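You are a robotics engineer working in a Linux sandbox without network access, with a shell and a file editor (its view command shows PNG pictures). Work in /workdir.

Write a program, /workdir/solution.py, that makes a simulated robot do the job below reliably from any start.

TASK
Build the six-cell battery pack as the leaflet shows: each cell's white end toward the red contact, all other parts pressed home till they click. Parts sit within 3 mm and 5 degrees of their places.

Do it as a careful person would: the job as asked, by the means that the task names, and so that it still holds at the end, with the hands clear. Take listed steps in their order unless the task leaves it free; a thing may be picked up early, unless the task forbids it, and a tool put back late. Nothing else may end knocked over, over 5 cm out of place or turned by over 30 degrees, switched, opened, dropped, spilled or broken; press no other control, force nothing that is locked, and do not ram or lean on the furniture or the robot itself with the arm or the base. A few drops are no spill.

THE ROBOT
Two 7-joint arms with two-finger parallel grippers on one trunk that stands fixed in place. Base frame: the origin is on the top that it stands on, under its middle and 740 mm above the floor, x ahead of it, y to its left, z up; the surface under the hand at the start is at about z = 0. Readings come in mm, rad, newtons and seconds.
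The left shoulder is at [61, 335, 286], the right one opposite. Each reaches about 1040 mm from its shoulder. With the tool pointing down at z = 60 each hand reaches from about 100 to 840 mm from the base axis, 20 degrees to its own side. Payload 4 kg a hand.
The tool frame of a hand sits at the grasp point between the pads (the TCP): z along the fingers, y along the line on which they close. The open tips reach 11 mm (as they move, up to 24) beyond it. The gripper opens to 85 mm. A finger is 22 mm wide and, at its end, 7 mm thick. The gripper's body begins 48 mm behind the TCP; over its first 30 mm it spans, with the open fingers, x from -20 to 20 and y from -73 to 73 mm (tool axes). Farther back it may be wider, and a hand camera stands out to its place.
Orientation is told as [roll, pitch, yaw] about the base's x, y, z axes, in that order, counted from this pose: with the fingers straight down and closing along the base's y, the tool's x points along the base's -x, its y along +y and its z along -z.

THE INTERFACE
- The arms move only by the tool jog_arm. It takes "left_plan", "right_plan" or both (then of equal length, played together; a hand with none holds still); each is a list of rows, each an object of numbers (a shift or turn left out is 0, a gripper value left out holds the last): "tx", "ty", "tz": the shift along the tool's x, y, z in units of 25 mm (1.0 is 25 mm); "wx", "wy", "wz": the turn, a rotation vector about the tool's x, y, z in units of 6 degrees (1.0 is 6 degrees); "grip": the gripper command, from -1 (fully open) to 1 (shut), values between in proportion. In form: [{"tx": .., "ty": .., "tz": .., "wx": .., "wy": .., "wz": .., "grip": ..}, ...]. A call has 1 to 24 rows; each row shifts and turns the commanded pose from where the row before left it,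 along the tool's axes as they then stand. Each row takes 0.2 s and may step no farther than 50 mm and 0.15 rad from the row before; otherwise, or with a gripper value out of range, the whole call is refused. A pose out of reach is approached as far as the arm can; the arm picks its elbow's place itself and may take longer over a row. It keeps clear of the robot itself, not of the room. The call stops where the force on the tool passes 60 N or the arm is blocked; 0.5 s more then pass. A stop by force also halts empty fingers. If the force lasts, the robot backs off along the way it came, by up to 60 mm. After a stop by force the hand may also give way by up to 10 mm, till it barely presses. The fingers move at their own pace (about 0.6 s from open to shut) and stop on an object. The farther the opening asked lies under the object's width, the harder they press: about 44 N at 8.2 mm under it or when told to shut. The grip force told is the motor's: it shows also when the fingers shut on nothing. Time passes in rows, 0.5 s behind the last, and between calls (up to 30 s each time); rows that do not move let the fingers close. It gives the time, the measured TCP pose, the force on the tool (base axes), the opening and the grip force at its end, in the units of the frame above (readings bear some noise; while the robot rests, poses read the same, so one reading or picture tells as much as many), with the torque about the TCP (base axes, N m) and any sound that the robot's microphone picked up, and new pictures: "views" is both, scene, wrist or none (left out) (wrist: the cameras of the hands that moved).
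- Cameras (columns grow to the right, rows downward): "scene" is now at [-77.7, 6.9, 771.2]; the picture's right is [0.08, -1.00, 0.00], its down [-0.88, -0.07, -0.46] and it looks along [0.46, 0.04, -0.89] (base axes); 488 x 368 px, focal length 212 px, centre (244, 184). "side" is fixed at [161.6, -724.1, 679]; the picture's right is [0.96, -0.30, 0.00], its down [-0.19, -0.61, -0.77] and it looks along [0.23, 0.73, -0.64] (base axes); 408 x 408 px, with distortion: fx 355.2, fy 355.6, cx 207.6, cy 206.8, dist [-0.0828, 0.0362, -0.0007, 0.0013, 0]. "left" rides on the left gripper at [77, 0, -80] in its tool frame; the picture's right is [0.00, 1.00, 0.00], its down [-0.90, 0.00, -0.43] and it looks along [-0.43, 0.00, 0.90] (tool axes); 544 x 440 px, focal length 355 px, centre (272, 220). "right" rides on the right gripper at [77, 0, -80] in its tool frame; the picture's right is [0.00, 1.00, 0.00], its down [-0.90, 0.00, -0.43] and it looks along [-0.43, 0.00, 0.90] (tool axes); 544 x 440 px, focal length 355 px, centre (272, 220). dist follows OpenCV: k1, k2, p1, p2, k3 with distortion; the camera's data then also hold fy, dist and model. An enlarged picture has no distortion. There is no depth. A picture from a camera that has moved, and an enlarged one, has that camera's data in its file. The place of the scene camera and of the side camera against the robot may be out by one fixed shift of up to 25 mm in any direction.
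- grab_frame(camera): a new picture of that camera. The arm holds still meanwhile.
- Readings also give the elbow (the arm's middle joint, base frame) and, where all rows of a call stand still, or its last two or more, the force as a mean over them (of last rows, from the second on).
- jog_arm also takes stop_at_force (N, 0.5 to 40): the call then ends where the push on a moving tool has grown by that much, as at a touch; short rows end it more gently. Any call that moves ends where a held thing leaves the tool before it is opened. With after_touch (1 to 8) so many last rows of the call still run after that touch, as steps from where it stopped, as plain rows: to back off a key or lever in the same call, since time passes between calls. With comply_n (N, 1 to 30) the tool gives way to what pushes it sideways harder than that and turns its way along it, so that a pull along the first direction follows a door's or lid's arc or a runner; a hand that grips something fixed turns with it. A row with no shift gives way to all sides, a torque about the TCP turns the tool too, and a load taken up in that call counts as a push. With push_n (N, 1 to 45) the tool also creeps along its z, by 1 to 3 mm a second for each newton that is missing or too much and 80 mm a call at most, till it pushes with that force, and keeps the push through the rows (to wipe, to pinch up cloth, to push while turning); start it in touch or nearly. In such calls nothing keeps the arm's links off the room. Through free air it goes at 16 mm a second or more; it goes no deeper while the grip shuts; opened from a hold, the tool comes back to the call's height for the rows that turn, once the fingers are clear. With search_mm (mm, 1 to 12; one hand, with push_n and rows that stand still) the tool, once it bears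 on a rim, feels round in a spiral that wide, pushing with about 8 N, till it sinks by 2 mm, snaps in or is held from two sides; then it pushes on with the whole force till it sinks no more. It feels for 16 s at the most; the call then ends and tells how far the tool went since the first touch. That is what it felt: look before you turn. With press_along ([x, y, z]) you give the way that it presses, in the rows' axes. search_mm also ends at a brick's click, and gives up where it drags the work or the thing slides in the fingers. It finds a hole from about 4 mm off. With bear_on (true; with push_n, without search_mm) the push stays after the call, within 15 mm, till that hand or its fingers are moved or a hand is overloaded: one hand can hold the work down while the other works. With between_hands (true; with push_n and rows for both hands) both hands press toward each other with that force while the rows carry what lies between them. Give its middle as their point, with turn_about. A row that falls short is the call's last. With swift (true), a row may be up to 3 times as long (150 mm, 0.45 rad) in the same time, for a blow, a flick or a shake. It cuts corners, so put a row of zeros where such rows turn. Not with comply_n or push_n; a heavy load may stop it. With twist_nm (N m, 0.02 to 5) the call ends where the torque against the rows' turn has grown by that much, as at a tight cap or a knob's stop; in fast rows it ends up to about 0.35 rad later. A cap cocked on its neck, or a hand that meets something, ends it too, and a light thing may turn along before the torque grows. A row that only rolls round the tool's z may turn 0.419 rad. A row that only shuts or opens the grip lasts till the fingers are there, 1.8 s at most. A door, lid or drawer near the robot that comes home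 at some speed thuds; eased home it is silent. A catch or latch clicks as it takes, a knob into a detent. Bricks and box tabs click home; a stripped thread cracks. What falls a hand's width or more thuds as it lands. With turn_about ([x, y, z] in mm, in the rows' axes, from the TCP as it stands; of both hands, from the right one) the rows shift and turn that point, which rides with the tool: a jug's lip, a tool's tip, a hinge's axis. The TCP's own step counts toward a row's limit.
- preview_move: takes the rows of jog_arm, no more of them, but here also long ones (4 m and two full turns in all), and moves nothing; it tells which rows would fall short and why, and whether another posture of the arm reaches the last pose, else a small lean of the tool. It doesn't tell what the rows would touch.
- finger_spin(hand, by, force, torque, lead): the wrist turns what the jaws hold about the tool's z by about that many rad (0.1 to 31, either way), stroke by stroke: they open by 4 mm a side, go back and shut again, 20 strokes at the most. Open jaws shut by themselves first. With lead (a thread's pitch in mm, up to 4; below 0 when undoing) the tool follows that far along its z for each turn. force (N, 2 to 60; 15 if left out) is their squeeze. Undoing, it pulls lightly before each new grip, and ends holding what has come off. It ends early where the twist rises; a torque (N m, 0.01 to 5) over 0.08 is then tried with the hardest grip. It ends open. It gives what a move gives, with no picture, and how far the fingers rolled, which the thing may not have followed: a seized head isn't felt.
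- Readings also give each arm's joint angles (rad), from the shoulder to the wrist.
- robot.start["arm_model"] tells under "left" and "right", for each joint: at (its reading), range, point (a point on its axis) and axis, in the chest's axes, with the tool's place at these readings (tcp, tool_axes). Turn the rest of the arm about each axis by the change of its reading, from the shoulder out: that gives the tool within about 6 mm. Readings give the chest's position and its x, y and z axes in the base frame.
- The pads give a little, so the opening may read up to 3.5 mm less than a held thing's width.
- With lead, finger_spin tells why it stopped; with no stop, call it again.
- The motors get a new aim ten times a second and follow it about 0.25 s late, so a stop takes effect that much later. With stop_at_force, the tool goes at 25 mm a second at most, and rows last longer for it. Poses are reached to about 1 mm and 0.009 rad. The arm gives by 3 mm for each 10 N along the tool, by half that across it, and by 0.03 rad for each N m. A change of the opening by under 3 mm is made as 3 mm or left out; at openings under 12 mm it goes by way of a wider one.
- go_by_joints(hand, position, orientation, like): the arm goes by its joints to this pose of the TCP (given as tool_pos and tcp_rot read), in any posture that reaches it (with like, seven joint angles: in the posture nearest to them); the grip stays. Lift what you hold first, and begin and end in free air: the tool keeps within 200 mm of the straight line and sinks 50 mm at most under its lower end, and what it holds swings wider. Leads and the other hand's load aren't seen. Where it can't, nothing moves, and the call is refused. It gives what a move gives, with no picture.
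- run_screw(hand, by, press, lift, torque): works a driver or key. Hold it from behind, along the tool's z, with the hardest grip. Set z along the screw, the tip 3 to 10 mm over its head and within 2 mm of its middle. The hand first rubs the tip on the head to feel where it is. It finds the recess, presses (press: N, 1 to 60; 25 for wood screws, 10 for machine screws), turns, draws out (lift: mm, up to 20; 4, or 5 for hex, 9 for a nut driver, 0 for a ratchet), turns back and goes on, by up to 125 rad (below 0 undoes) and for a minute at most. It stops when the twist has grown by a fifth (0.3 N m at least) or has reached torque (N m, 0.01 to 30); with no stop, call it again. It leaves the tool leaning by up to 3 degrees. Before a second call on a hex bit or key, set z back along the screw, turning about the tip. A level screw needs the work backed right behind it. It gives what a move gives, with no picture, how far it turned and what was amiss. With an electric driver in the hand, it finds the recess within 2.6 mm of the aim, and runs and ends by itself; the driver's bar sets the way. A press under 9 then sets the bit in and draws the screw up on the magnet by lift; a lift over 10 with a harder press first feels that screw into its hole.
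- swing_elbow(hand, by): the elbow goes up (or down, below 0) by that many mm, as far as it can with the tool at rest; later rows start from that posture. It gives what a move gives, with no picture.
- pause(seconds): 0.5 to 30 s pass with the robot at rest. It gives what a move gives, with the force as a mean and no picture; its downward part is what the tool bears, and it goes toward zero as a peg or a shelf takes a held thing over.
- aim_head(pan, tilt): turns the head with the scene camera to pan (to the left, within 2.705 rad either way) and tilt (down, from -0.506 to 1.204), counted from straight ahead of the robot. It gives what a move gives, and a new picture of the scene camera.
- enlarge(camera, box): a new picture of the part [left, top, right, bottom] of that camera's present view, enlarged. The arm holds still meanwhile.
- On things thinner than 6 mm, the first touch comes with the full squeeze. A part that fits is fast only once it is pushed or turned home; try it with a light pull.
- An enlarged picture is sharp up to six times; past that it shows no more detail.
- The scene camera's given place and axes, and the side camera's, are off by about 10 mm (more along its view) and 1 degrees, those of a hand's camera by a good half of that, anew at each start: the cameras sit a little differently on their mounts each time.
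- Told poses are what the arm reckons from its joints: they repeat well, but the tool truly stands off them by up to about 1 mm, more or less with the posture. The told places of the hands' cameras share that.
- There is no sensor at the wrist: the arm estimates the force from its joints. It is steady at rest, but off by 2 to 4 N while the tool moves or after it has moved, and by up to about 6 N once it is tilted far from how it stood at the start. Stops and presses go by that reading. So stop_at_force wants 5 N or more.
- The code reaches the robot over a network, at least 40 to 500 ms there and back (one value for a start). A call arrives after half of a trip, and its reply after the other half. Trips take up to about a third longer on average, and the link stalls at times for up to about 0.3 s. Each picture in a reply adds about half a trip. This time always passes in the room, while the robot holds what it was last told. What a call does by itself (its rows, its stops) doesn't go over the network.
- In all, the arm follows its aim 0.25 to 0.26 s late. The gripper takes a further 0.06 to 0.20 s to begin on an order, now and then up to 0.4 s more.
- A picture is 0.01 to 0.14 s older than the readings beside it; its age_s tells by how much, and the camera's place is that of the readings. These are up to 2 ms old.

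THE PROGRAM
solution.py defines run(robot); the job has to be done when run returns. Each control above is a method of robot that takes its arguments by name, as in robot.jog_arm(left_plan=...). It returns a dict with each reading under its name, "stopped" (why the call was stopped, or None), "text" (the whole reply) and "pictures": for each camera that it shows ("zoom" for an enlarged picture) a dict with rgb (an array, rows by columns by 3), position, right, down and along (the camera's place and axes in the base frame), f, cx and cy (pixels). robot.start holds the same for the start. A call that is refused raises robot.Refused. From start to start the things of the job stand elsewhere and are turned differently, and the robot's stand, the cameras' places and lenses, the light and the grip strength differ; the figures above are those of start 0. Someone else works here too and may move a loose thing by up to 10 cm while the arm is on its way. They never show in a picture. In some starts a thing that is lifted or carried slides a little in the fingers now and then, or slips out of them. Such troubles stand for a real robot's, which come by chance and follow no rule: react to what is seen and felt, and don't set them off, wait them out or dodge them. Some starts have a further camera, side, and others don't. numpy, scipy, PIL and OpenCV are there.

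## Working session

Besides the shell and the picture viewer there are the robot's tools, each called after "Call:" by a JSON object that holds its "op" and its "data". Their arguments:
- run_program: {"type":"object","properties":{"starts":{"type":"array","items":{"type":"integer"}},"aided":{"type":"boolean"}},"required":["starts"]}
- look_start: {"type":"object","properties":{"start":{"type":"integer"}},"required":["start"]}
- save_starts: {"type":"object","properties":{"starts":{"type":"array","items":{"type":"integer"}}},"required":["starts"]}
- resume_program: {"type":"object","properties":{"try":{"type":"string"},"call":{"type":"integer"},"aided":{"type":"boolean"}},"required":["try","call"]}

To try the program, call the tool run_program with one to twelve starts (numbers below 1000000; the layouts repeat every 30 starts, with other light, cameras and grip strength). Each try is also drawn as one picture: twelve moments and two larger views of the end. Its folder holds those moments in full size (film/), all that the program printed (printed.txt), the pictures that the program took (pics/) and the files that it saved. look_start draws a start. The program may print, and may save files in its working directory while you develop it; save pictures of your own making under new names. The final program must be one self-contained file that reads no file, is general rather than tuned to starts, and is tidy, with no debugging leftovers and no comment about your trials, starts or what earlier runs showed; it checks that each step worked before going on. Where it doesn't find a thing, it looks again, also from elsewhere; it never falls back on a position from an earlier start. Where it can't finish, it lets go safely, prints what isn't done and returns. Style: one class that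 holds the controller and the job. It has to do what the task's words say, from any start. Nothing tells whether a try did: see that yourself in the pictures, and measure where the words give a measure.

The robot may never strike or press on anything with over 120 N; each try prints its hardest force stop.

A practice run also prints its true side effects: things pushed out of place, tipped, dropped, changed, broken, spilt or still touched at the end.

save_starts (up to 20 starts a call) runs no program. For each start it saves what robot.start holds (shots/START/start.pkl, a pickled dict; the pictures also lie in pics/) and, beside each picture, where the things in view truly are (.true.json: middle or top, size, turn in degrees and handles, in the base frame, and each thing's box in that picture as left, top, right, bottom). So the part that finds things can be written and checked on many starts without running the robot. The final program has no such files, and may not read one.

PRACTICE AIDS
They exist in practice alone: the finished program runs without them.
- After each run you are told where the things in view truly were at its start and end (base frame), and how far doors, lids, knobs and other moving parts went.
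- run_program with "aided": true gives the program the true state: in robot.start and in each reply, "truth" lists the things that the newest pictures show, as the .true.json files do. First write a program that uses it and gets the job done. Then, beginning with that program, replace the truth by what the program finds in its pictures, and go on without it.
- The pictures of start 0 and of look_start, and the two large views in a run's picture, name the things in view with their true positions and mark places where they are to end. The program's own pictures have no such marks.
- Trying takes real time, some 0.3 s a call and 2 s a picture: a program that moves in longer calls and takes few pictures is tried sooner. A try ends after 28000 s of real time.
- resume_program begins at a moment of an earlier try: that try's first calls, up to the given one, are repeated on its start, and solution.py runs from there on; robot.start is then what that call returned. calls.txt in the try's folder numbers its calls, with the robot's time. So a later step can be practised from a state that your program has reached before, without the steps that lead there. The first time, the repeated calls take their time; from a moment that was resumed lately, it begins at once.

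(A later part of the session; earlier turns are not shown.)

```bash
cd /workdir && wc -l src/*.py devtail.py && cat src/a_geo.py src/b_things.py
```

```text
   249 src/a_geo.py
   194 src/b_things.py
   169 src/c_see.py
   239 src/c_tint.py
    82 src/d_arm.py
   131 src/e_plan.py
   768 src/f_job.py
   116 devtail.py
  1948 total
import functools
import itertools
from types import SimpleNamespace

import cv2
import numpy as np
from scipy.spatial import ConvexHull
from scipy.spatial.transform import Rotation

X, Y, Z = np.eye(3)
HANDS = ("left", "right")
OTHER = {"left": "right", "right": "left"}


class Record(SimpleNamespace):
    """A bundle of named values, equal only to itself."""
    __eq__, __ne__, __hash__ = object.__eq__, object.__ne__, object.__hash__


class Mishap(Exception):
    """A step did not go as planned."""


# --------------------------------------------------------------------------
# Poses: 4 x 4 matrices, millimetres and radians
# --------------------------------------------------------------------------

def unit(v):
    return v / np.maximum(np.linalg.norm(v, axis=-1, keepdims=True), 1e-12)


def frame(axes=None, origin=(0, 0, 0)):
    pose = np.eye(4)
    pose[:3, :3] = np.eye(3) if axes is None else axes
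    pose[:3, 3] = origin
    return pose


def shift(*v):
    return frame(None, np.ravel(v))


def turn(vector, about=(0, 0, 0)):
    axes = cv2.Rodrigues(np.array(vector, float))[0]
    return frame(axes, about - axes @ about)


def spin(axis, degrees, about=(0, 0, 0)):
    return turn(axis * np.radians(degrees), about)


def stack(vectors, shifts):
    """Poses from rotation vectors and shifts."""
    poses = np.tile(np.eye(4), (len(vectors), 1, 1))
    poses[:, :3, :3], poses[:, :3, 3] = Rotation.from_rotvec(vectors).as_matrix(), shifts
    return poses


def inv(pose):
    return np.linalg.inv(pose)


def apply(pose, points):
    """Points in the outer frame; a stack of poses gives a stack of point sets."""
    points = np.asarray(points, float)
    if pose.ndim == 2:
        return points @ pose[:3, :3].T + pose[:3, 3]
    return points @ np.swapaxes(pose[..., :3, :3], -1, -2) + pose[..., None, :3, 3]


def rotvec(axes):
    return Rotation.from_matrix(axes[..., :3, :3]).as_rotvec()


def apart(a, b):
    """Distance (mm) and angle (degrees) between two poses."""
    return np.linalg.norm(a[:3, 3] - b[:3, 3]), np.degrees(np.linalg.norm(rotvec(inv(a) @ b)))


def swing(a, b):
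    """Rotation vector of the least turn that takes direction a to direction b."""
    axis = np.cross(a, b)
    return unit(axis) * np.arctan2(np.linalg.norm(axis), a @ b)


def tool(origin, closing, approach):
    """Tool pose with its fingers along `approach`, closing along `closing`."""
    z = unit(np.array(approach, float))
    y = unit(closing - z * (z @ closing))
    return frame(np.column_stack([np.cross(y, z), y, z]), origin)


def tilt(poses):
    """Degrees by which tools are off pointing straight down."""
    return np.degrees(np.arccos(np.clip(-poses[..., 2, 2], -1, 1)))


def behind(poses, distance):
    return poses @ shift(0, 0, -distance)


def above(poses, height):
    return shift(0, 0, height) @ poses


def grid(*ranges):
    return np.array(list(itertools.product(*ranges)), float)


def downward(origin, yaw=0.0, pitch=0.0):
    return shift(origin) @ spin(Z, yaw) @ spin(Y, 180 + pitch)


# --------------------------------------------------------------------------
# Shapes: unions of convex solids, with samples along their edges
# --------------------------------------------------------------------------

def block(xs, ys, zs, top=0.0, bottom=0.0):
    """Corners of a box; `top` and `bottom` are the chamfers of these faces."""
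    (x0, x1), (y0, y1), (z0, z1) = sorted(xs), sorted(ys), sorted(zs)
    layers = ((z0, bottom), (z0 + bottom, 0), (z1 - top, 0), (z1, top))
    return np.unique([(x, y, z) for z, c in layers
                      for x in (x0 + c, x1 - c) for y in (y0 + c, y1 - c)], axis=0).astype(float)


def pm(half, middle=0.0):
    return middle - half, middle + half


def lathe(profile, sides=32):
    angles = np.arange(sides) * 2 * np.pi / sides
    return np.array([(r * np.cos(a), r * np.sin(a), z) for r, z in profile for a in angles])


def mirrored(solids, *axes):
    for axis in axes:
        solids = solids + [s * (1 - 2 * axis) for s in solids]
    return solids


def depth_in(planes, points):
    """How deep points lie in a convex piece; below 0 outside."""
    return -(planes[:, :3] @ points.reshape(-1, 3).T + planes[:, 3:]).max(axis=0).reshape(points.shape[:-1])


def hull_edges(corners, hull, step):
    """Samples along the edges of a convex piece: place, direction and the normals of both faces."""
    normals, rows = hull.equations[:, :3], []
    for i, (simplex, neighbours) in enumerate(zip(hull.simplices, hull.neighbors)):
        for k, j in enumerate(neighbours):
            a, b = corners[np.delete(simplex, k)]
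            length = np.linalg.norm(b - a)
            if j > i and normals[i] @ normals[j] < 0.9999 and length > 0.3:
                count = max(1, round(length / step))
                rows += [(a + (b - a) * (m + 0.5) / count, (b - a) / length, normals[i], normals[j])
                         for m in range(count)]
    return np.array(rows)


def hull_skin(pieces, hulls, count):
    """Points spread evenly over the pieces (so is every leading run of them), their normals and owners."""
    facets = np.vstack([piece[hull.simplices] for piece, hull in zip(pieces, hulls)])
    owner = np.repeat(np.arange(len(hulls)), [len(hull.simplices) for hull in hulls])
    sides = facets[:, 1:] - facets[:, :1]
    area = np.cumsum(np.linalg.norm(np.cross(sides[:, 0], sides[:, 1]), axis=1)) / 2
    spread = (0.5 + np.arange(count)[:, None] / 1.22074408460576 ** np.arange(1, 4)) % 1
    facet = np.searchsorted(area, spread[:, 0] * area[-1])
    weights = np.sqrt(spread[:, 1:2]) * np.column_stack([spread[:, 2], 1 - spread[:, 2]])
    at = facets[facet, 0] + np.sum(weights[..., None] * sides[facet], axis=1)
    return at, np.vstack([hull.equations[:, :3] for hull in hulls])[facet], owner[facet], area[-1] / count


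def ball_round(piece):
    return piece.mean(axis=0), np.linalg.norm(piece - piece.mean(axis=0), axis=1).max()


def planes_of(hull):
    return np.unique(hull.equations.round(6), axis=0)


def skin_of(points, give):
    """Points on a surface and the extra room wanted at each, in small patches of equal count."""
    patches = [np.arange(len(points))]
    while len(patches[0]) > 16:
        patches = [half for patch in patches for half in np.array_split(
            patch[np.argsort(points[patch, np.ptp(points[patch], axis=0).argmax()])], 2)]
    index = np.array([np.resize(patch, len(patches[0])) for patch in patches])
    middles = points[index].mean(axis=1)
    return Record(points=points[index], give=give[index], middles=middles,
                  radii=(np.linalg.norm(points[index] - middles[:, None], axis=2) + give[index]).max(axis=1))


def shape(step, solids, marks=None):
    """`solids` and `marks` map paints to convex pieces; marks are thin prints that hide nothing."""
    painted = [(paint, piece) for group in (solids, marks or {}) for paint in group for piece in group[paint]]
    paints, pieces = zip(*painted)
    solids = pieces[:sum(map(len, solids.values()))]
    hulls = [ConvexHull(piece) for piece in pieces]
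    planes = list(map(planes_of, hulls))
    edges = [hull_edges(piece, hull, step) for piece, hull in zip(pieces, hulls)]
    owner = np.repeat(np.arange(len(edges)), list(map(len, edges)))
    at, along, first, second = np.vstack(edges).transpose(1, 0, 2)
    keep = np.ones(len(at), bool)
    for k, solid in enumerate(planes[:len(solids)]):
        def depth(a, b, solid=solid):
            return depth_in(solid, at + 0.15 * (a * first + b * second))
        seam = ((depth(1, -1) > 0) | (depth(-1, 1) > 0)) & (depth(1, 1) <= 0)
        flush = (depth(1, 0) > -0.01) | (depth(0, 1) > -0.01)
        keep &= (owner == k) | ~((seam & flush) | (depth(0, 0) > 0.03))
    spots, normals, owners, patch = hull_skin(pieces, hulls, 4000)
    bare = np.all([(owners == k) | (depth_in(piece, spots + 0.03 * normals) < 0) for k, piece in enumerate(planes)], 0)
    corners = np.vstack(solids)
    corners = corners[ConvexHull(corners).vertices]
    middle, sparse = (corners.min(axis=0) + corners.max(axis=0)) / 2, at[::len(at) // 250 + 1]
    return Record(solids=solids, planes=planes[:len(solids)], painted=painted, corners=corners, middle=middle,
                  radius=np.linalg.norm(corners - middle, axis=1).max(), balls=list(map(ball_round, solids)),
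                  skin=skin_of(sparse, np.zeros(len(sparse))),
                  at=at[keep], along=along[keep], first=first[keep], second=second[keep],
                  spots=spots[bare], normals=normals[bare], paints=np.array(paints)[owners[bare]], area=patch * bare.sum())


def bulk(solids):
    """A shape that only stands in the way."""
    return Record(solids=solids, planes=[planes_of(ConvexHull(s)) for s in solids], balls=list(map(ball_round, solids)))


def moved(form, pose):
    """The edges and solids of a shape in an outer frame."""
    axes = pose[:3, :3].T
    return Record(at=apply(pose, form.at), along=form.along @ axes, first=form.first @ axes, second=form.second @ axes,
                  planes=[planes @ inv(pose) for planes in form.planes], middle=apply(pose, form.middle),
                  balls=[(apply(pose, middle), radius) for middle, radius in form.balls])


def screened(thing, pose, points, eye):
    """Which points the thing hides from the eye."""
    points, eye = apply(inv(pose), points), apply(inv(pose), eye)
    rays = unit(points - eye)
    hidden = np.zeros(len(points), bool)
    for planes, (middle, radius) in zip(thing.planes, thing.balls):
        near = np.flatnonzero(~hidden & (np.sum((middle - eye) ** 2) - (rays @ (middle - eye)) ** 2 < radius ** 2))
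        if len(near):
            a = points[near] @ planes[:, :3].T + planes[:, 3] + 0.05
            b = planes[:, :3] @ eye + planes[:, 3] + 0.05
            cross = a / np.where(a == b, 1e-9, a - b)
            enter = np.where(a > 0, np.where(b > 0, 2, cross), 0).max(axis=1)
            leave = np.where((a <= 0) & (b > 0), cross, 1).min(axis=1)
            hidden[near] = enter < leave
    return hidden


# --------------------------------------------------------------------------
# The things of the job, each in its own frame
# --------------------------------------------------------------------------

UNSEEN, MAT, WOOD, ORANGE, RED, BLUE, YELLOW, GREEN, PCB, WHITE, GREY, BLACK, METAL, PAPER, TAKEN = range(15)


def tray_shape():
    """Tray in its wooden jig: x toward the red end, z from the bench."""
    def wall(outer, inner, ends, foot, top):
        rim = inner + np.sign(outer - inner)
        return np.array([(u, v, z) for v in ends for u, z in
                         ((outer, foot), (outer, top), (rim, top), (inner, top - 1), (inner, foot))], float)
    swap, flip = [1, 0, 2], np.array([-1, 1, 1])
    ribs = [block(xs, pm(1.5, 6.3), (13, 21), top=1) for xs in ((20, 32.8), (39.2, 52), (92, 104.8))]
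    stops = mirrored([block((111.1, 113.6), (13, 24), (13, 21), top=1)], Y)
    socket = mirrored([wall(12.3, 9.9, pm(3.45, 119.5), 13, 19)[:, swap]], Y) + [
        wall(125.3, 122.95, pm(12.3), 13, 19), wall(113.7, 116.05, pm(12.3), 13, 19)]
    end = [wall(140, 137, pm(27), 10, 22), lathe([(5.5, 13), (5.5, 32.2)], 24) + 131 * X]
    tray = [block(pm(139), pm(29), (10, 13))] + mirrored([wall(30, 27, pm(140), 10, 22)[:, swap]], Y)
    jig = mirrored([block((116.5, 140), (30.5, 40.5), (10, 17)), block((140.5, 150.5), (6.5, 40.5), (10, 17))], X, Y)
    return shape(2.5, {GREY: tray + mirrored(end, X) + mirrored(ribs, X, Y),
                       WOOD: jig + [block(pm(155), pm(46), (0, 10))], RED: stops, YELLOW: socket,
                       BLUE: [s * flip for s in stops], WHITE: [s * flip for s in socket]},
                 {BLACK: mirrored([lathe([(2.8, 32.2), (2.8, 32.26)], 24) + 131 * X], X)})


def bridge_shape(paint):
    wings = mirrored([block(pm(2.7), (1.6, 26.2), (-4.5, 9.5), top=0.8)], Y)
    return shape(1.2, {paint: wings + [block(pm(2.7), pm(26.2), (-9.5, -4.5), bottom=0.8)]},
                 {METAL: mirrored([block(pm(2.76), (12.4, 22.4), (-5.5, 4.5))], Y)})


def cell_shape():
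    body, band = (lathe(profile)[:, [2, 0, 1]] for profile in
                  ([(8.3, -32.5), (9.1, -31.7), (9.1, 22.5)], [(9.1, 22.5), (9.1, 31.7), (8.3, 32.5)]))
    return shape(1.5, {GREEN: [body], WHITE: [band]})


def lid_shape():
    def label(x, length, width):
        return block(pm(length, x), pm(width), (13, 13.06))
    return shape(2.5, {GREY: [block(pm(140), pm(30), (0, 13))]},
                 {WHITE: [label(-68, 42, 17)], YELLOW: [label(68, 42, 11)],
                  METAL: [label(0, 14.9, 4.9), label(-131, 2.9, 2.9), label(131, 2.9, 2.9)]})


def rack_shape():
    cradles = [block(pm(5, x), pm(1.5, y + side), (8, 13))
               for x in (-70, -22, 22, 70) for y in (-48, 0, 48) for side in (-10.5, 10.5)]
    return shape(4.0, {WOOD: [block(pm(90), pm(68), (0, 8))] + cradles})


def leaflet_shape():
    """A card tent, known by the foot of its front and the mat round it."""
    def across(section):
        return np.array([(x, y, z) for x in pm(210) for y, z in section], float)
    apron = [block(pm(250), (-122, -97), (0, 0.1))] + mirrored([block((211, 250), (-97, -50), (0, 0.1))], X)
    form = shape(8.0, {UNSEEN: [across([(-96.5, 0), (96.5, 0), (0, 265)])]},
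                 {PAPER: [across([(-96.6, 0), (-96.4, 0), (-67.5, 80)])], MAT: apron})
    shown = form.paints != UNSEEN
    form.spots, form.normals, form.paints = form.spots[shown], form.normals[shown], form.paints[shown]
    form.middle, form.area = np.array([0, -93.0, 10]), form.area * shown.mean()
    return form


UPRIGHT = [np.eye(4)]
LYING = [spin(Y, 90), spin(Y, -90)]
HALF_TURN = [np.eye(4), spin(Z, 180)]


def pinch(closing, xs, ys, zs, enough):
    """Two opposite faces of a box that the pads may take; `enough` mm2 of them make a firm hold."""
    low, high = np.array([xs, ys, zs], float).T
    return Record(closing=closing, middle=(low + high) / 2, size=high - low, width=(high - low) @ closing, enough=enough)


def kind(name, form, paint, rests=UPRIGHT, heights=(0,), guises=UPRIGHT, axis=None, pinches=(), tops=(), clicks=True):
    """`rests` are the ways it may lie and `heights` the levels it may lie on. `guises` are turns that leave it
    looking much the same, `axis` is that of a round thing, and `tops` are the places to press it home by."""
    return Record(name=name, shape=form, paint=paint, rests=rests, heights=heights, guises=guises, axis=axis,
                  pinches=pinches, tops=tops, clicks=clicks)


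def bridge_kind(name, paint):
    box = pm(2.7), pm(26.2), pm(9.5)
    return kind(name, bridge_shape(paint), paint, LYING, guises=[np.eye(4), spin(X, 180)], tops=[9.5 * Z],
                pinches=[pinch(X, *box, 170), pinch(Y, *box, 70), pinch(Z, *box, 110)])


def fuse_kind(name, paint):
    box = pm(3), pm(9.5), pm(9.5)
    return kind(name, shape(0.8, {paint: [block(*box, 0.8, 0.8)]}), paint, LYING, guises=[np.eye(4), spin(X, 90)],
                tops=[9.5 * Z], pinches=[pinch(X, *box, 150), pinch(Y, *box, 60), pinch(Z, *box, 60)])


def board_kind():
    sheet, connector = (pm(1.1), pm(110), (0, 13)), (pm(4), pm(14), (8, 25))
    return kind("board", shape(2.0, {PCB: [block(*sheet)], BLACK: [block(*connector)]}), PCB, LYING + UPRIGHT, (0, 8.5),
                guises=[np.eye(4), spin(Y, 180, 6.5 * Z)], tops=[25 * Z],
                pinches=[pinch(X, *connector, 200), pinch(Y, *connector, 70), pinch(Z, *sheet, 90)])


def pin_kind():
    head, shaft = lathe([(6.5, 0), (6.5, 7.2), (5.7, 8)]), lathe([(1.5, -12), (2.5, -11), (2.5, 0)], 24)
    return kind("pin", shape(0.7, {ORANGE: [head, shaft]}), ORANGE, LYING[:1], axis=Z, tops=[8 * Z],
                guises=[np.eye(4), spin(X, 180, -2 * Z)],
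                pinches=[pinch(Y, pm(2.5), pm(6.5), (0, 7.2), 32), pinch(X, pm(6.5), pm(2.5), (0, 7.2), 32),
                         pinch(Y, pm(3), pm(2.5), (-11, 0), 45)])


TRAY = kind("tray", tray_shape(), GREY, guises=HALF_TURN)
BLOCK = kind("contact block", shape(4.0, {WOOD: [block(pm(80), pm(68), (0, 16))]}), WOOD)
HOLDER = kind("board holder", shape(4.0, {WOOD: [block(pm(120), pm(18), (0, 12))]}), WOOD)
RACK = kind("cell rack", rack_shape(), WOOD)
RAIL = kind("rail", shape(6.0, {ORANGE: [block(pm(272), pm(7.5), (0, 18))]}), ORANGE)
LEAFLET = kind("leaflet", leaflet_shape(), WHITE)
TRUNK = kind("trunk", shape(20.0, {UNSEEN: [lathe([(47, 0), (47, 22)], 12), block(pm(24), pm(24), (0, 740))] + [
    lathe([(49, 0), (49, 340)], 12) + (60, y, 0) for y in (330, -330)]}), UNSEEN)

RED_BRIDGE, BLUE_BRIDGE = bridge_kind("red bridge", RED), bridge_kind("blue bridge", BLUE)
WHITE_BRIDGE = bridge_kind("white bridge", WHITE)
FUSE, SWITCH = fuse_kind("yellow fuse", YELLOW), fuse_kind("thermal switch", WHITE)
BOARD, PIN = board_kind(), pin_kind()
CELL = kind("cell", cell_shape(), GREEN, UPRIGHT, (8,), HALF_TURN, X, [pinch(Y, pm(31), pm(9.1), pm(3.2), 125)],
            [9.1 * Z], clicks=False)
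LID = kind("lid", lid_shape(), GREY, guises=HALF_TURN, pinches=[pinch(Y, pm(140), pm(30), (0, 13), 220)],
           tops=[(x, 0, 13) for x in (40, -100, 100)])


def leaflet_steps():
    """The leaflet's steps in order: a kind of part, and the equally good poses it may have in the tray."""
    def step(sort, place, turns=(0, 180)):
        return sort, np.array([shift(place) @ spin(Z, angle) for angle in turns])
    return [step(RED_BRIDGE, (108, 0, 22.5)), step(BLUE_BRIDGE, (-108, 0, 22.5)),
            *[step(WHITE_BRIDGE, (x, 0, 22.5)) for x in (36, -36)],
            *[step(CELL, (x, y, 22.1), [0]) for y in (17.4, -17.4) for x in (72, 0, -72)],
            step(BOARD, (0, 0, 18), (90, 270)),
            step(SWITCH, (-119.5, 0, 22.5)), step(FUSE, (119.5, 0, 22.5)),
            step(LID, (0, 0, 22), [0]),
            *[step(PIN, (x, 0, 35), range(0, 360, 30)) for x in (131, -131)]]


# --------------------------------------------------------------------------
# The hand, in its tool frame
# --------------------------------------------------------------------------

def tip_reach(opening):
    """How far the finger tips stand beyond the TCP: they ride on 57.5 mm links."""
    return np.sqrt(57.5 ** 2 - (opening / 2 - 5.7) ** 2) - 33.0


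@functools.lru_cache(None)
def pads_shape(opening):
    tip = tip_reach(opening)
    outline = [(side * (6 + 5 * np.cos(a)), tip - 5 + 5 * np.sin(a))
               for side in (1, -1) for a in np.linspace(0, np.pi / 2, 7)] + [(11, tip - 37.5), (-11, tip - 37.5)]
    layers = [np.array([(x, opening / 2 + y, z) for x, z in outline for y in ys]) for ys in ((-0.3, 1.15), (1.16, 6.1))]
    return shape(1.0, {GREY: mirrored(layers[:1], Y)}, {GREY: mirrored(layers[1:], Y)})


def finger_pieces(opening):
    """Pad, the link behind it and the linkage above, for both fingers."""
    half, tip = opening / 2, tip_reach(opening)

    def piece(width, outline):
        return np.array([(x, y, z) for x in pm(width) for y, z in outline], float)
    wide = max(64, half + 31)
    return mirrored([
        block(pm(11), (half, half + 7), (tip - 37.5, tip)),
        piece(7.5, [(half + 7, tip - 5), (half + 13.5, tip - 6), (half + 31, tip - 48), (half + 7, tip - 48)]),
        piece(20, [(half + 1, tip - 39), (half + 14, tip - 39), (half + 31, tip - 47), (wide, -62), (wide, -100),
                   (0, -100), (0, -66)])], Y)


@functools.lru_cache(None)
def hand_shape(opening):
    """Fingers, body, wrist and camera; the farther from the tips, the more room they want."""
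    camera = np.array([(x, y, z) for x, z in ((89, -74), (65, -85), (100, -98), (76, -109)) for y in pm(46)], float)
    bracket = np.array([(x, y, z) for x, z in ((95, -98), (70, -95), (30, -140), (45, -165)) for y in pm(18)], float)
    form = bulk(finger_pieces(opening) + [lathe([(39, -155), (39, -92), (24, -66)], 8),
                                          lathe([(49, -355), (49, -155)], 8), camera, bracket])
    steps = (4, 4, 8, 8, 18, 18, 30, 35, 18, 35)
    points = np.vstack([np.vstack([piece, hull_edges(piece, ConvexHull(piece), step)[:, 0]])
                        for piece, step in zip(form.solids, steps)])
    form.skin = skin_of(points, np.interp(points[:, 2], (-250, -70, -10), (15, 4, 0)))
    return form


@functools.lru_cache(None)
def fingers_shape(opening):
    return bulk(finger_pieces(opening))
```

```bash
cd /workdir && cat src/c_see.py src/c_tint.py
```

```text
# --------------------------------------------------------------------------
# Seeing: pictures, and shapes fitted to their edges
# --------------------------------------------------------------------------

MOUNT = frame(np.array([[0, 1, 0], [-0.9028, 0, -0.4301], [-0.4301, 0, 0.9028]]).T, (77.0, 0, -80.5))
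FINE = (2.2, 1.4, 0.9, 0.6, 0.4, 0.4)


def make_view(picture, correction=np.eye(4)):
    u, _, v = np.linalg.svd(np.column_stack([picture[k] for k in ("right", "down", "along")]))
    return Record(pose=frame(u @ v, picture["position"]) @ correction, f=picture["f"], rgb=picture["rgb"],
                  centre=np.array([picture["cx"], picture["cy"]]) - 0.5, size=np.array(picture["rgb"].shape[1::-1]),
                  screens=[], cache={})


def project(view, points):
    local = apply(inv(view.pose), points)
    return local[..., :2] / np.maximum(local[..., 2:], 1.0) * view.f + view.centre


def on_level(view, pixels, height):
    """Where the rays through these pixels meet a level plane."""
    flat = (np.asarray(pixels) - view.centre) / view.f
    rays = np.concatenate([flat, np.ones_like(flat[..., :1])], axis=-1) @ view.pose[:3, :3].T
    return view.pose[:3, 3] + rays * (height - view.pose[2, 3]) / np.minimum(rays[..., 2:], -1e-3)


def in_picture(view, pixels, margin=3):
    return np.all((pixels >= margin) & (pixels <= view.size - 1 - margin), axis=-1)


def sample(image, pixels):
    pixels = np.asarray(pixels, np.float32)
    return cv2.remap(image, pixels[..., 0], pixels[..., 1], cv2.INTER_LINEAR, borderMode=cv2.BORDER_REPLICATE)


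def smoothed(view, blur):
    """The picture on a scale on which the grain is alike in light and dark."""
    blur = round(2 ** (round(2 * np.log2(blur)) / 2), 2)
    if blur not in view.cache:
        view.cache[blur] = cv2.GaussianBlur(16 * np.sqrt(view.rgb.astype(np.float32) + 8), (0, 0), blur)
    return view.cache[blur]


def visible_edges(thing, pose, view, screens=()):
    """Indices of the edge samples of a thing that a view should show."""
    eye = view.pose[:3, 3]
    to_eye = apply(inv(pose), eye) - thing.at
    first, second = (np.sum(n * to_eye, axis=1) > 0 for n in (thing.first, thing.second))
    sharp = np.sum(thing.first * thing.second, axis=1) < 0.9
    points = apply(pose, thing.at)
    index = np.flatnonzero(((first != second) | (first & sharp)) & in_picture(view, project(view, points)))
    for screen in ((thing, pose), *screens, *view.screens):
        index = index[~screened(*screen, points[index], eye)]
    return index


def edge_normals(view, points, along):
    pixels = project(view, points)
    tangent = unit(project(view, points + 0.1 * along) - pixels)
    return pixels, np.stack([tangent[..., 1], -tangent[..., 0]], axis=-1)


def find_edges(view, pixels, normals, reach):
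    """Offset along each normal to the likeliest picture edge within reach (pixels), and its contrast."""
    step = max(0.5, reach / 12)
    offsets = np.arange(-np.ceil(reach / step) - 2, np.ceil(reach / step) + 2.5) * step
    image = smoothed(view, max(0.7, step))
    line = pixels[:, None] + offsets[:, None] * normals[:, None]
    side = 1.5 * max(1.0, step) * normals[:, None, ::-1] * (1, -1)
    profile = sum(sample(image, line + k * side) for k in (-1, 0, 1)) / 3
    slope = np.linalg.norm(profile[:, 2:] - profile[:, :-2], axis=2) * max(1.0, 0.5 / step + 0.5) / 2
    middle = slope[:, 1:-1]
    peaks = (middle >= slope[:, 2:]) & (middle > slope[:, :-2]) & (middle > 1.5)
    merit = peaks * np.sqrt(middle) * np.exp(-0.5 * (offsets[2:-2] / (0.6 * reach)) ** 2)
    best, rows = merit.argmax(axis=1), np.arange(len(pixels))
    a, b, c = (slope[rows, best + k] for k in range(3))
    offset = offsets[2:-2][best] + step * np.clip(0.5 * (a - c) / np.minimum(a - 2 * b + c, -1e-6), -1, 1)
    return offset, b * peaks[rows, best]


def fit(thing, pose, views, reaches, slack=(10, 10, 10, 0.5, 0.5, 0.5), screens=(), basis=np.eye(3)):
    """Move a shape onto the edges in the views, searching as far as `reaches` says (mm) in turn.

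    `slack` is how far the pose is expected to be out: along and about the axes of `basis`.
    Gives the pose and the share of the shape's edges that the pictures bear out."""
    things = thing if isinstance(thing, list) else [thing] * len(views)
    total, borne, seen = np.zeros(6), 0.0, 0
    stiffness = np.diag(1 / np.square(np.array(slack, float)))
    pivot = things[0].middle
    for number, reach in enumerate(reaches):
        middle = apply(pose, pivot)
        if number % 2 == 0:
            indices = [visible_edges(t, pose, v, screens) for t, v in zip(things, views)]
        rows, borne, seen = [], 0.0, 0
        for one, view, index in zip(things, views, indices):
            if len(index) < 3:
                continue
            points = apply(pose, one.at[index])
            pixels, normals = edge_normals(view, points, one.along[index] @ pose[:3, :3].T)
            scale = view.f / apply(inv(view.pose), points)[:, 2]
            wide = max(reach * np.median(scale), 1.5)
            offset, contrast = find_edges(view, pixels, normals, wide)
            across = np.column_stack([normals, -np.sum(normals * (pixels - view.centre), axis=1) / view.f])
            across = across @ view.pose[:3, :3].T * scale[:, None]
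            jacobian = np.hstack([across @ basis, np.cross(points - middle, across) @ basis])
            trust = np.minimum(contrast / 5, 1)
            rows.append(np.column_stack([jacobian, offset, trust, np.full(len(index), wide)]))
            borne += np.sum(np.minimum(contrast / 3, 1) * (np.abs(offset) < np.maximum(0.25 * scale, 0.9)))
            seen += len(index)
        if not rows:
            return pose, 0.0
        rows = np.vstack(rows)
        jacobian, offset, trust, wide = rows[:, :6], rows[:, 6], rows[:, 7], rows[:, 8]
        change = np.zeros(6)
        for tight in (0.6, 0.4, 0.3):
            weight = trust / (1 + ((offset - jacobian @ change) / (tight * wide)) ** 2) / np.maximum(wide, 2) ** 2
            weighted = jacobian * weight[:, None]
            change = np.linalg.solve(weighted.T @ jacobian + stiffness, weighted.T @ offset - stiffness @ total)
        total += change
        pose = shift(basis @ change[:3]) @ turn(basis @ change[3:], middle) @ pose
    return pose, borne / max(seen, 1)


def edge_maps(view, blur):
    """Contrast across each of eight directions, levelled so that faint edges count too."""
    key = ("edges", blur)
    if key not in view.cache:
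        image = smoothed(view, blur)
        gx, gy = (cv2.Sobel(image, cv2.CV_32F, *order) * (blur / 8) for order in ((1, 0), (0, 1)))
        xx, yy, xy = (np.sum(a * b, axis=2) for a, b in ((gx, gx), (gy, gy), (gx, gy)))
        strength, angle = np.sqrt(xx + yy), 0.5 * np.arctan2(2 * xy, xx - yy)
        level = strength / (strength + 4)
        view.cache[key] = np.stack([level * np.cos(angle - k * np.pi / 8) ** 8 for k in range(8)])
    return view.cache[key]


def edge_score(view, points, along, blur):
    """Mean contrast under each of a stack of edge sample sets."""
    pixels, normals = edge_normals(view, points, along)
    sector = np.round(np.arctan2(normals[..., 1], normals[..., 0]) * 8 / np.pi).astype(int) % 8
    spot = np.clip(pixels.round().astype(int), 0, view.size - 1)
    return np.mean(edge_maps(view, blur)[sector, spot[..., 1], spot[..., 0]] * in_picture(view, pixels), axis=-1)


def nudged(form, pose, view, screens, reach):
    """The two poses, shifted across the view by up to `reach`, whose edges lie best on the picture's."""
    index = visible_edges(form, pose, view, screens)
    index = index[::len(index) // 200 + 1]
    if len(index) < 5:
        return []
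    points, along = apply(pose, form.at[index]), form.along[index] @ pose[:3, :3].T
    offsets = grid(*[np.arange(-reach, reach + 0.1, 0.6)] * 2) @ view.pose[:3, :2].T
    blur = float(np.clip(round(0.4 * view.f / apply(inv(view.pose), points)[:, 2].mean()), 1, 3))
    offsets = offsets[np.argsort(-edge_score(view, points + offsets[:, None], along, blur))]
    second = np.argmax(np.linalg.norm(offsets - offsets[0], axis=1) > 1.5)
    return [shift(offset) @ pose for offset in offsets[[0, second]]]


def find_pads(view, pads):
    """Rough pose of the finger pads in a view whose frame is the tool's."""
    index = visible_edges(pads, np.eye(4), view)[::4]
    offsets = grid(*[np.arange(-n, n + 1, step) for n, step in ((14, 1.4), (14, 1.4), (30, 3))]) @ MOUNT[:3, :3].T
    scores = edge_score(view, pads.at[index] + offsets[:, None], pads.along[index], 2.0)
    fits = [fit(pads, shift(offsets[k]), [view], (1.2, 0.8, 0.5, 0.4), (5, 5, 5, 0.01, 0.01, 0.01))
            for k in np.argsort(-scores)[:5]]
    return max(fits, key=lambda found: found[1])


# --------------------------------------------------------------------------
# Finding things by their colours
# --------------------------------------------------------------------------

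def tints(rgb):
    """Log ratios of red and blue to green, and the log of the brightness."""
    log = np.log(cv2.GaussianBlur(rgb.astype(np.float32), (0, 0), 0.8) + 4)
    return np.dstack([log[..., 0] - log[..., 1], log[..., 2] - log[..., 1], log.max(axis=2)])


def mat_tint(views):
    """The tint of the bench's mat, which sets a camera's white balance."""
    seen = np.vstack([tints(view.rgb)[::4, ::4].reshape(-1, 3) for view in views])
    seen = seen[(seen[:, 0] < -0.12) & (seen[:, 1] > seen[:, 0]) & (seen[:, 2] > 3.6)]
    return np.median(seen, axis=0)


def paint_table():
    """The paint for each tint counted from the mat's, in steps of 0.01 from -2."""
    tracks = {MAT: [(-0.03, 0), (0.06, -0.03)], GREY: [(0.3, 0.03), (0.35, -0.04)],
              WOOD: [(0.5, -0.2), (0.63, -0.47), (0.78, -0.9)], ORANGE: [(0.72, -0.24), (0.85, -0.45), (1.05, -1.2)],
              RED: [(0.8, 0.02), (1.45, -0.12), (1.99, -0.3)], BLUE: [(0.1, 0.33), (-0.27, 0.55), (-0.6, 0.8)],
              YELLOW: [(0.45, -0.62), (0.5, -1.4), (0.55, -1.99)], GREEN: [(-0.17, -0.15), (-0.5, -0.22), (-1.2, -0.3)],
              PCB: [(0.02, -0.24), (-0.4, -0.55), (-0.8, -0.8)]}
    distances = []
    for track in tracks.values():
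        line = cv2.polylines(np.ones((400, 400), np.uint8), [np.int32(np.array(track) * 100 + 200)], False, 0)
        distances.append(cv2.distanceTransform(line, cv2.DIST_L2, 5))
    return np.where(np.min(distances, axis=0) < 25, np.array(list(tracks))[np.argmin(distances, axis=0)], UNSEEN)


def reward_table():
    """What it says for a pose that a spot of one paint shows as another."""
    table = np.full((15, 15), -1.0, np.float32)
    table[:, [WOOD, TAKEN]] = -0.5
    table[[WOOD, METAL, PAPER], WOOD + 1:] = -0.2
    for paint, shown in {WHITE: {GREY: 0.4}, GREY: {BLACK: 0.7, WHITE: -0.3}, BLACK: {GREY: 0.6},
                         METAL: {WHITE: 0.6, GREY: 0.6, BLACK: 0.3, MAT: -0.3}, PAPER: {WHITE: 1, GREY: 0.5},
                         GREEN: {PCB: 0.3, WHITE: -0.2, GREY: -0.2}, PCB: {GREEN: 0.5, GREY: -0.2, BLACK: 0},
                         WOOD: {ORANGE: 0.3}, ORANGE: {RED: 0.3}}.items():
        table[paint, list(shown)] = list(shown.values())
    np.fill_diagonal(table, 1)
    table[:, UNSEEN] = table[UNSEEN] = 0
    return table


PAINT_TABLE, REWARD = paint_table().astype(np.uint8), reward_table()


def outline(view, points, margin=0):
    """Mask of the pixels that a convex piece covers, and `margin` pixels round it."""
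    mask, local = np.zeros(view.rgb.shape[:2], np.uint8), apply(inv(view.pose), points)
    ahead, behind = local[local[:, 2] >= 10], local[local[:, 2] < 10, None]
    if len(ahead):
        cut = behind + (ahead - behind) * (10 - behind[..., 2:]) / (ahead - behind)[..., 2:]
        local = np.vstack([ahead, *cut])
        corners = cv2.convexHull((local[:, :2] / local[:, 2:] * view.f + view.centre).round().astype(np.int32))
        cv2.polylines(cv2.fillConvexPoly(mask, corners, 1), [corners], True, 1, 2 * round(margin) + 1)
    return mask > 0


def label(view, mat, hiding):
    """Give each pixel its paint; those behind the `hiding` pieces count as unseen."""
    tint = tints(view.rgb) - mat
    index = np.clip(tint[..., :2] * 100 + 200, 0, 399).astype(int)
    paint, light = PAINT_TABLE[index[..., 1], index[..., 0]], tint[..., 2]
    paint[(paint == GREY) & (light > -0.05)] = WHITE
    paint[((paint == GREY) & (light < -0.9)) | (light < -1.5)] = BLACK
    square = np.ones((3, 3), np.uint8)
    solid = cv2.dilate(paint, square) == cv2.erode(paint, square)
    paint[(cv2.dilate(solid.astype(np.uint8), square) == 0) & (paint != PCB)] = UNSEEN
    for piece in hiding:
        paint[outline(view, piece, view.f / 120)] = UNSEEN
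    paint[[0, -1]] = paint[:, [0, -1]] = UNSEEN
    view.paint = paint


def pixels_per_mm(view, point):
    return view.f / max(apply(inv(view.pose), point)[2], 20.0)


def showing(views, form, pose):
    """The views that show the middle of a thing, or would with a small move."""
    middle = apply(pose, form.middle)
    return [view for view in views
            if in_picture(view, project(view, middle), -0.6 * form.radius * pixels_per_mm(view, middle))]


def strike_out(views, form, pose):
    """Take the pixels that a thing accounts for out of the search for others."""
    for view in views:
        margin = 3.5 * pixels_per_mm(view, apply(pose, form.middle))
        for paint, piece in form.painted:
            own = REWARD[paint] > (-0.3 if paint in (UNSEEN, GREEN) else 0.35)
            own[[UNSEEN, MAT]] = False
            view.paint[outline(view, apply(pose, piece), margin) & own[view.paint]] = TAKEN


def paint_score(form, poses, views, count):
    """For each pose: the area that shows the right paint less that which doesn't, and the area seen."""
    spots, normals, paints = form.spots[:count].astype(np.float32), form.normals[:count], form.paints[:count]
    spots4 = np.vstack([spots.T, np.ones(len(spots), np.float32)])
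    net, seen = np.zeros((2, len(poses)))
    for view in views:
        local = inv(view.pose) @ poses
        middle = local[:, :3, :3] @ form.middle + local[:, :3, 3]
        near = np.flatnonzero(np.all(np.abs(middle[:, :2] * view.f + (view.centre - view.size / 2) * middle[:, 2:])
                                     < view.size / 2 * middle[:, 2:] + form.radius * view.f, axis=1))
        points = local[near, :3].astype(np.float32) @ spots4
        scale = view.f / np.maximum(points[:, 2], 1)
        u, v = (np.clip(points[:, k] * scale + np.float32(view.centre[k] + 0.5), 0, view.size[k] - 1).astype(np.int32)
                for k in (0, 1))
        shown = view.paint[v, u]
        facing = np.maximum(-np.einsum("nij,ni->nj", local[near, :3, :3], unit(middle[near])) @ normals.T, 0)
        net[near] += np.sum(facing * REWARD[paints, shown], axis=1)
        seen[near] += np.sum(facing * (shown > 0), axis=1)
    return net * form.area / len(spots), seen * form.area / len(spots)


def climb(form, poses, views, spread, rounds=14, basis=np.eye(3), floor=-1.5):
    """Improve each pose by shrinking random steps of `spread` along and about the axes of `basis`."""
    random, tries = np.random.default_rng(0), 24
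    for size in np.geomspace(1, 0.06, rounds):
        steps = random.normal(size=(len(poses), tries, 6)) * spread * size * (random.random((1, tries, 6)) < 0.6)
        steps[:, 0] = 0
        steps, trial = steps.reshape(-1, 6), np.repeat(poses, tries, axis=0)
        middle = apply(trial, form.middle[None])[:, 0]
        moves = stack(steps[:, 3:] @ basis.T, middle + steps[:, :3] @ basis.T)
        trial[:, :3, 3] -= middle
        trial = moves @ trial
        trial[:, 2, 3] += np.maximum(floor - apply(trial, form.corners)[..., 2].min(axis=1), 0)
        net = paint_score(form, trial, views, 150 if size > 0.25 else 500)[0].reshape(-1, tries)
        poses = trial.reshape(-1, tries, 4, 4)[np.arange(len(poses)), net.argmax(axis=1)]
    return poses[np.argsort(-net.max(axis=1))]


def likeness(sort, pose, views):
    """How well a pose accounts for the colours, at most 1: its paint inside, and not round it."""
    net, seen = (value[0] for value in paint_score(sort.shape, pose[None], views, 3000))
    stray = ring = 0
    for view in showing(views, sort.shape, pose):
        scale, corners = pixels_per_mm(view, apply(pose, sort.shape.middle)), apply(pose, sort.shape.corners)
        shown = view.paint[outline(view, corners, 4.5 * scale + 1) & ~outline(view, corners, 1.5 * scale + 1)]
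        stray, ring = stray + np.sum(shown == sort.paint), ring + len(shown)
    return net / (seen + 0.12 * sort.shape.area) - stray / max(ring, 1)


def best_fit(sort, starts, views, slack, screens=(), basis=np.eye(3), reaches=FINE):
    """The fit, from several starts, that edges and colours together bear out best."""
    return max((fit(sort.shape, start, views, reaches, slack, screens, basis) for start in starts),
               key=lambda found: found[1] + likeness(sort, found[0], views) / 2)


def seeds(sort, views, allowed):
    """Resting poses at all places where the pictures show the thing's paint."""
    form, poses = sort.shape, []
    pitch = np.clip(form.radius / 8, 3, 14)
    turns = np.array([spin(Z, a) for a in np.arange(0, 360, 30 if form.radius < 20 else 12 if form.radius < 60 else 6)])
    for rest, height in itertools.product(sort.rests, sort.heights):
        lying = rest @ shift(-form.middle)
        level = height - apply(lying, form.corners)[:, 2].min()
        places = []
        for view in views:
            _, parts, sizes, _ = cv2.connectedComponentsWithStats(np.uint8(REWARD[sort.paint] > 0.35)[view.paint])
            scale = view.f / (view.pose[2, 3] - level)
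            fitting = (sizes[:, 4] > 0.01 * form.area * scale ** 2) & (
                (sizes[:, 2:4].max(axis=1) < 5 * form.radius * scale) | (form.radius > 60))
            stride = max(1, int(pitch * scale / 2))
            rows, columns = np.nonzero((fitting[parts] & (parts > 0))[::stride, ::stride])
            places.append(on_level(view, np.column_stack([columns, rows]) * stride, level))
        places = np.vstack(places)
        places = np.unique((places[allowed(places), :2] / pitch).round(), axis=0) * pitch
        found = np.tile(turns @ lying, (len(places), 1, 1))
        found[:, :3, 3] += np.repeat(np.column_stack([places, np.full(len(places), level)]), len(turns), axis=0)
        poses.append(found)
    return np.vstack(poses)


def spread_of(sort, may_lean):
    """The first steps of a climb."""
    radius = sort.shape.radius
    step = np.clip(radius / 10, 3, 8)
    return np.array([step, step, *(may_lean * np.array([step, 0.35 if radius < 60 else 0.03, 0.35])), step / radius])


def search(sort, views, allowed, spread, places=5):
    """Poses of a kind of thing at the likeliest places where `allowed` holds, the best first."""
    form, poses, found = sort.shape, seeds(sort, views, allowed), []
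    for count, keep in ((30, 4000), (150, 4000)):
        net = np.concatenate([paint_score(form, part, views, count)[0]
                              for part in np.array_split(poses, len(poses) // 5000 + 1)])
        poses = poses[np.argsort(-net)[:keep]]
    while len(poses) and len(found) < places:
        middles = apply(poses, form.middle[None])[:, 0]
        near = np.linalg.norm(middles - middles[0], axis=1) < np.clip(0.9 * form.radius, 14, 60)
        group, poses = poses[near], poses[~near]
        starts = []
        while len(group) and len(starts) < 5:
            starts.append(group[0])
            group = group[np.einsum("nij,ij->n", group[:, :3, :3], group[0, :3, :3]) < 2.7]
        pose = climb(form, np.array(starts), showing(views, form, starts[0]), spread)[0]
        found.append(max((pose @ guise for guise in sort.guises), key=lambda pose: likeness(sort, pose, views)))
    return sorted(found, key=lambda pose: -likeness(sort, pose, views))


def mat_border(views):
    """Lines round the mat, as planes, and its greatest x and y."""
    seen = []
    for view in views:
        _, parts, sizes, _ = cv2.connectedComponentsWithStats((view.paint == MAT).astype(np.uint8))
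        rows, columns = np.nonzero(((sizes[:, 4] > 0.04 * parts.size)[parts] & (parts > 0))[::4, ::4])
        seen.append(on_level(view, np.column_stack([columns, rows]) * 4, 0)[:, :2])
    hull = ConvexHull(np.vstack(seen))
    return np.insert(hull.equations, 2, 0, axis=1), *hull.max_bound


def contact_side(pose, views, screens):
    """The turn that brings the narrow face of a fuse that has the two contacts to the top; None if unsure."""
    sides = [spin(X, angle) for angle in range(0, 360, 90)]
    spots = grid((-0.4, 0, 0.4), (-5.7, -5, -4.3, -1.5, 0, 1.5, 4.3, 5, 5.7), (9.5,))
    marks = []
    for side in sides:
        points, seen = apply(pose @ side, spots), []
        for view in views:
            eye, pixels = view.pose[:3, 3], project(view, points)
            facing = unit(eye - points.mean(axis=0)) @ (pose @ side)[:3, 2]
            if facing > 0.25 and in_picture(view, pixels).all() and not any(
                    screened(*screen, points, eye).any() for screen in screens + view.screens):
                left, middle, right = np.log(sample(view.rgb, pixels[None]).reshape(3, 3, 3, 3).mean(axis=(0, 2)) + 8)
                seen.append((facing, min(np.linalg.norm(left - middle), np.linalg.norm(right - middle))
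                             - np.linalg.norm(left - right) / 2))
        marks.append(max(seen, default=(0, np.nan))[1])
    marks = np.array(marks)
    shown = np.sort(marks[~np.isnan(marks)])
    if len(shown) and shown[-1] > 0.1 + (max(shown[-2], 0) if len(shown) > 1 else 0):
        return sides[np.nanargmax(marks)]
    return sides[np.argmax(np.isnan(marks))] if len(shown) == 3 and shown[-1] < 0.04 else None
```

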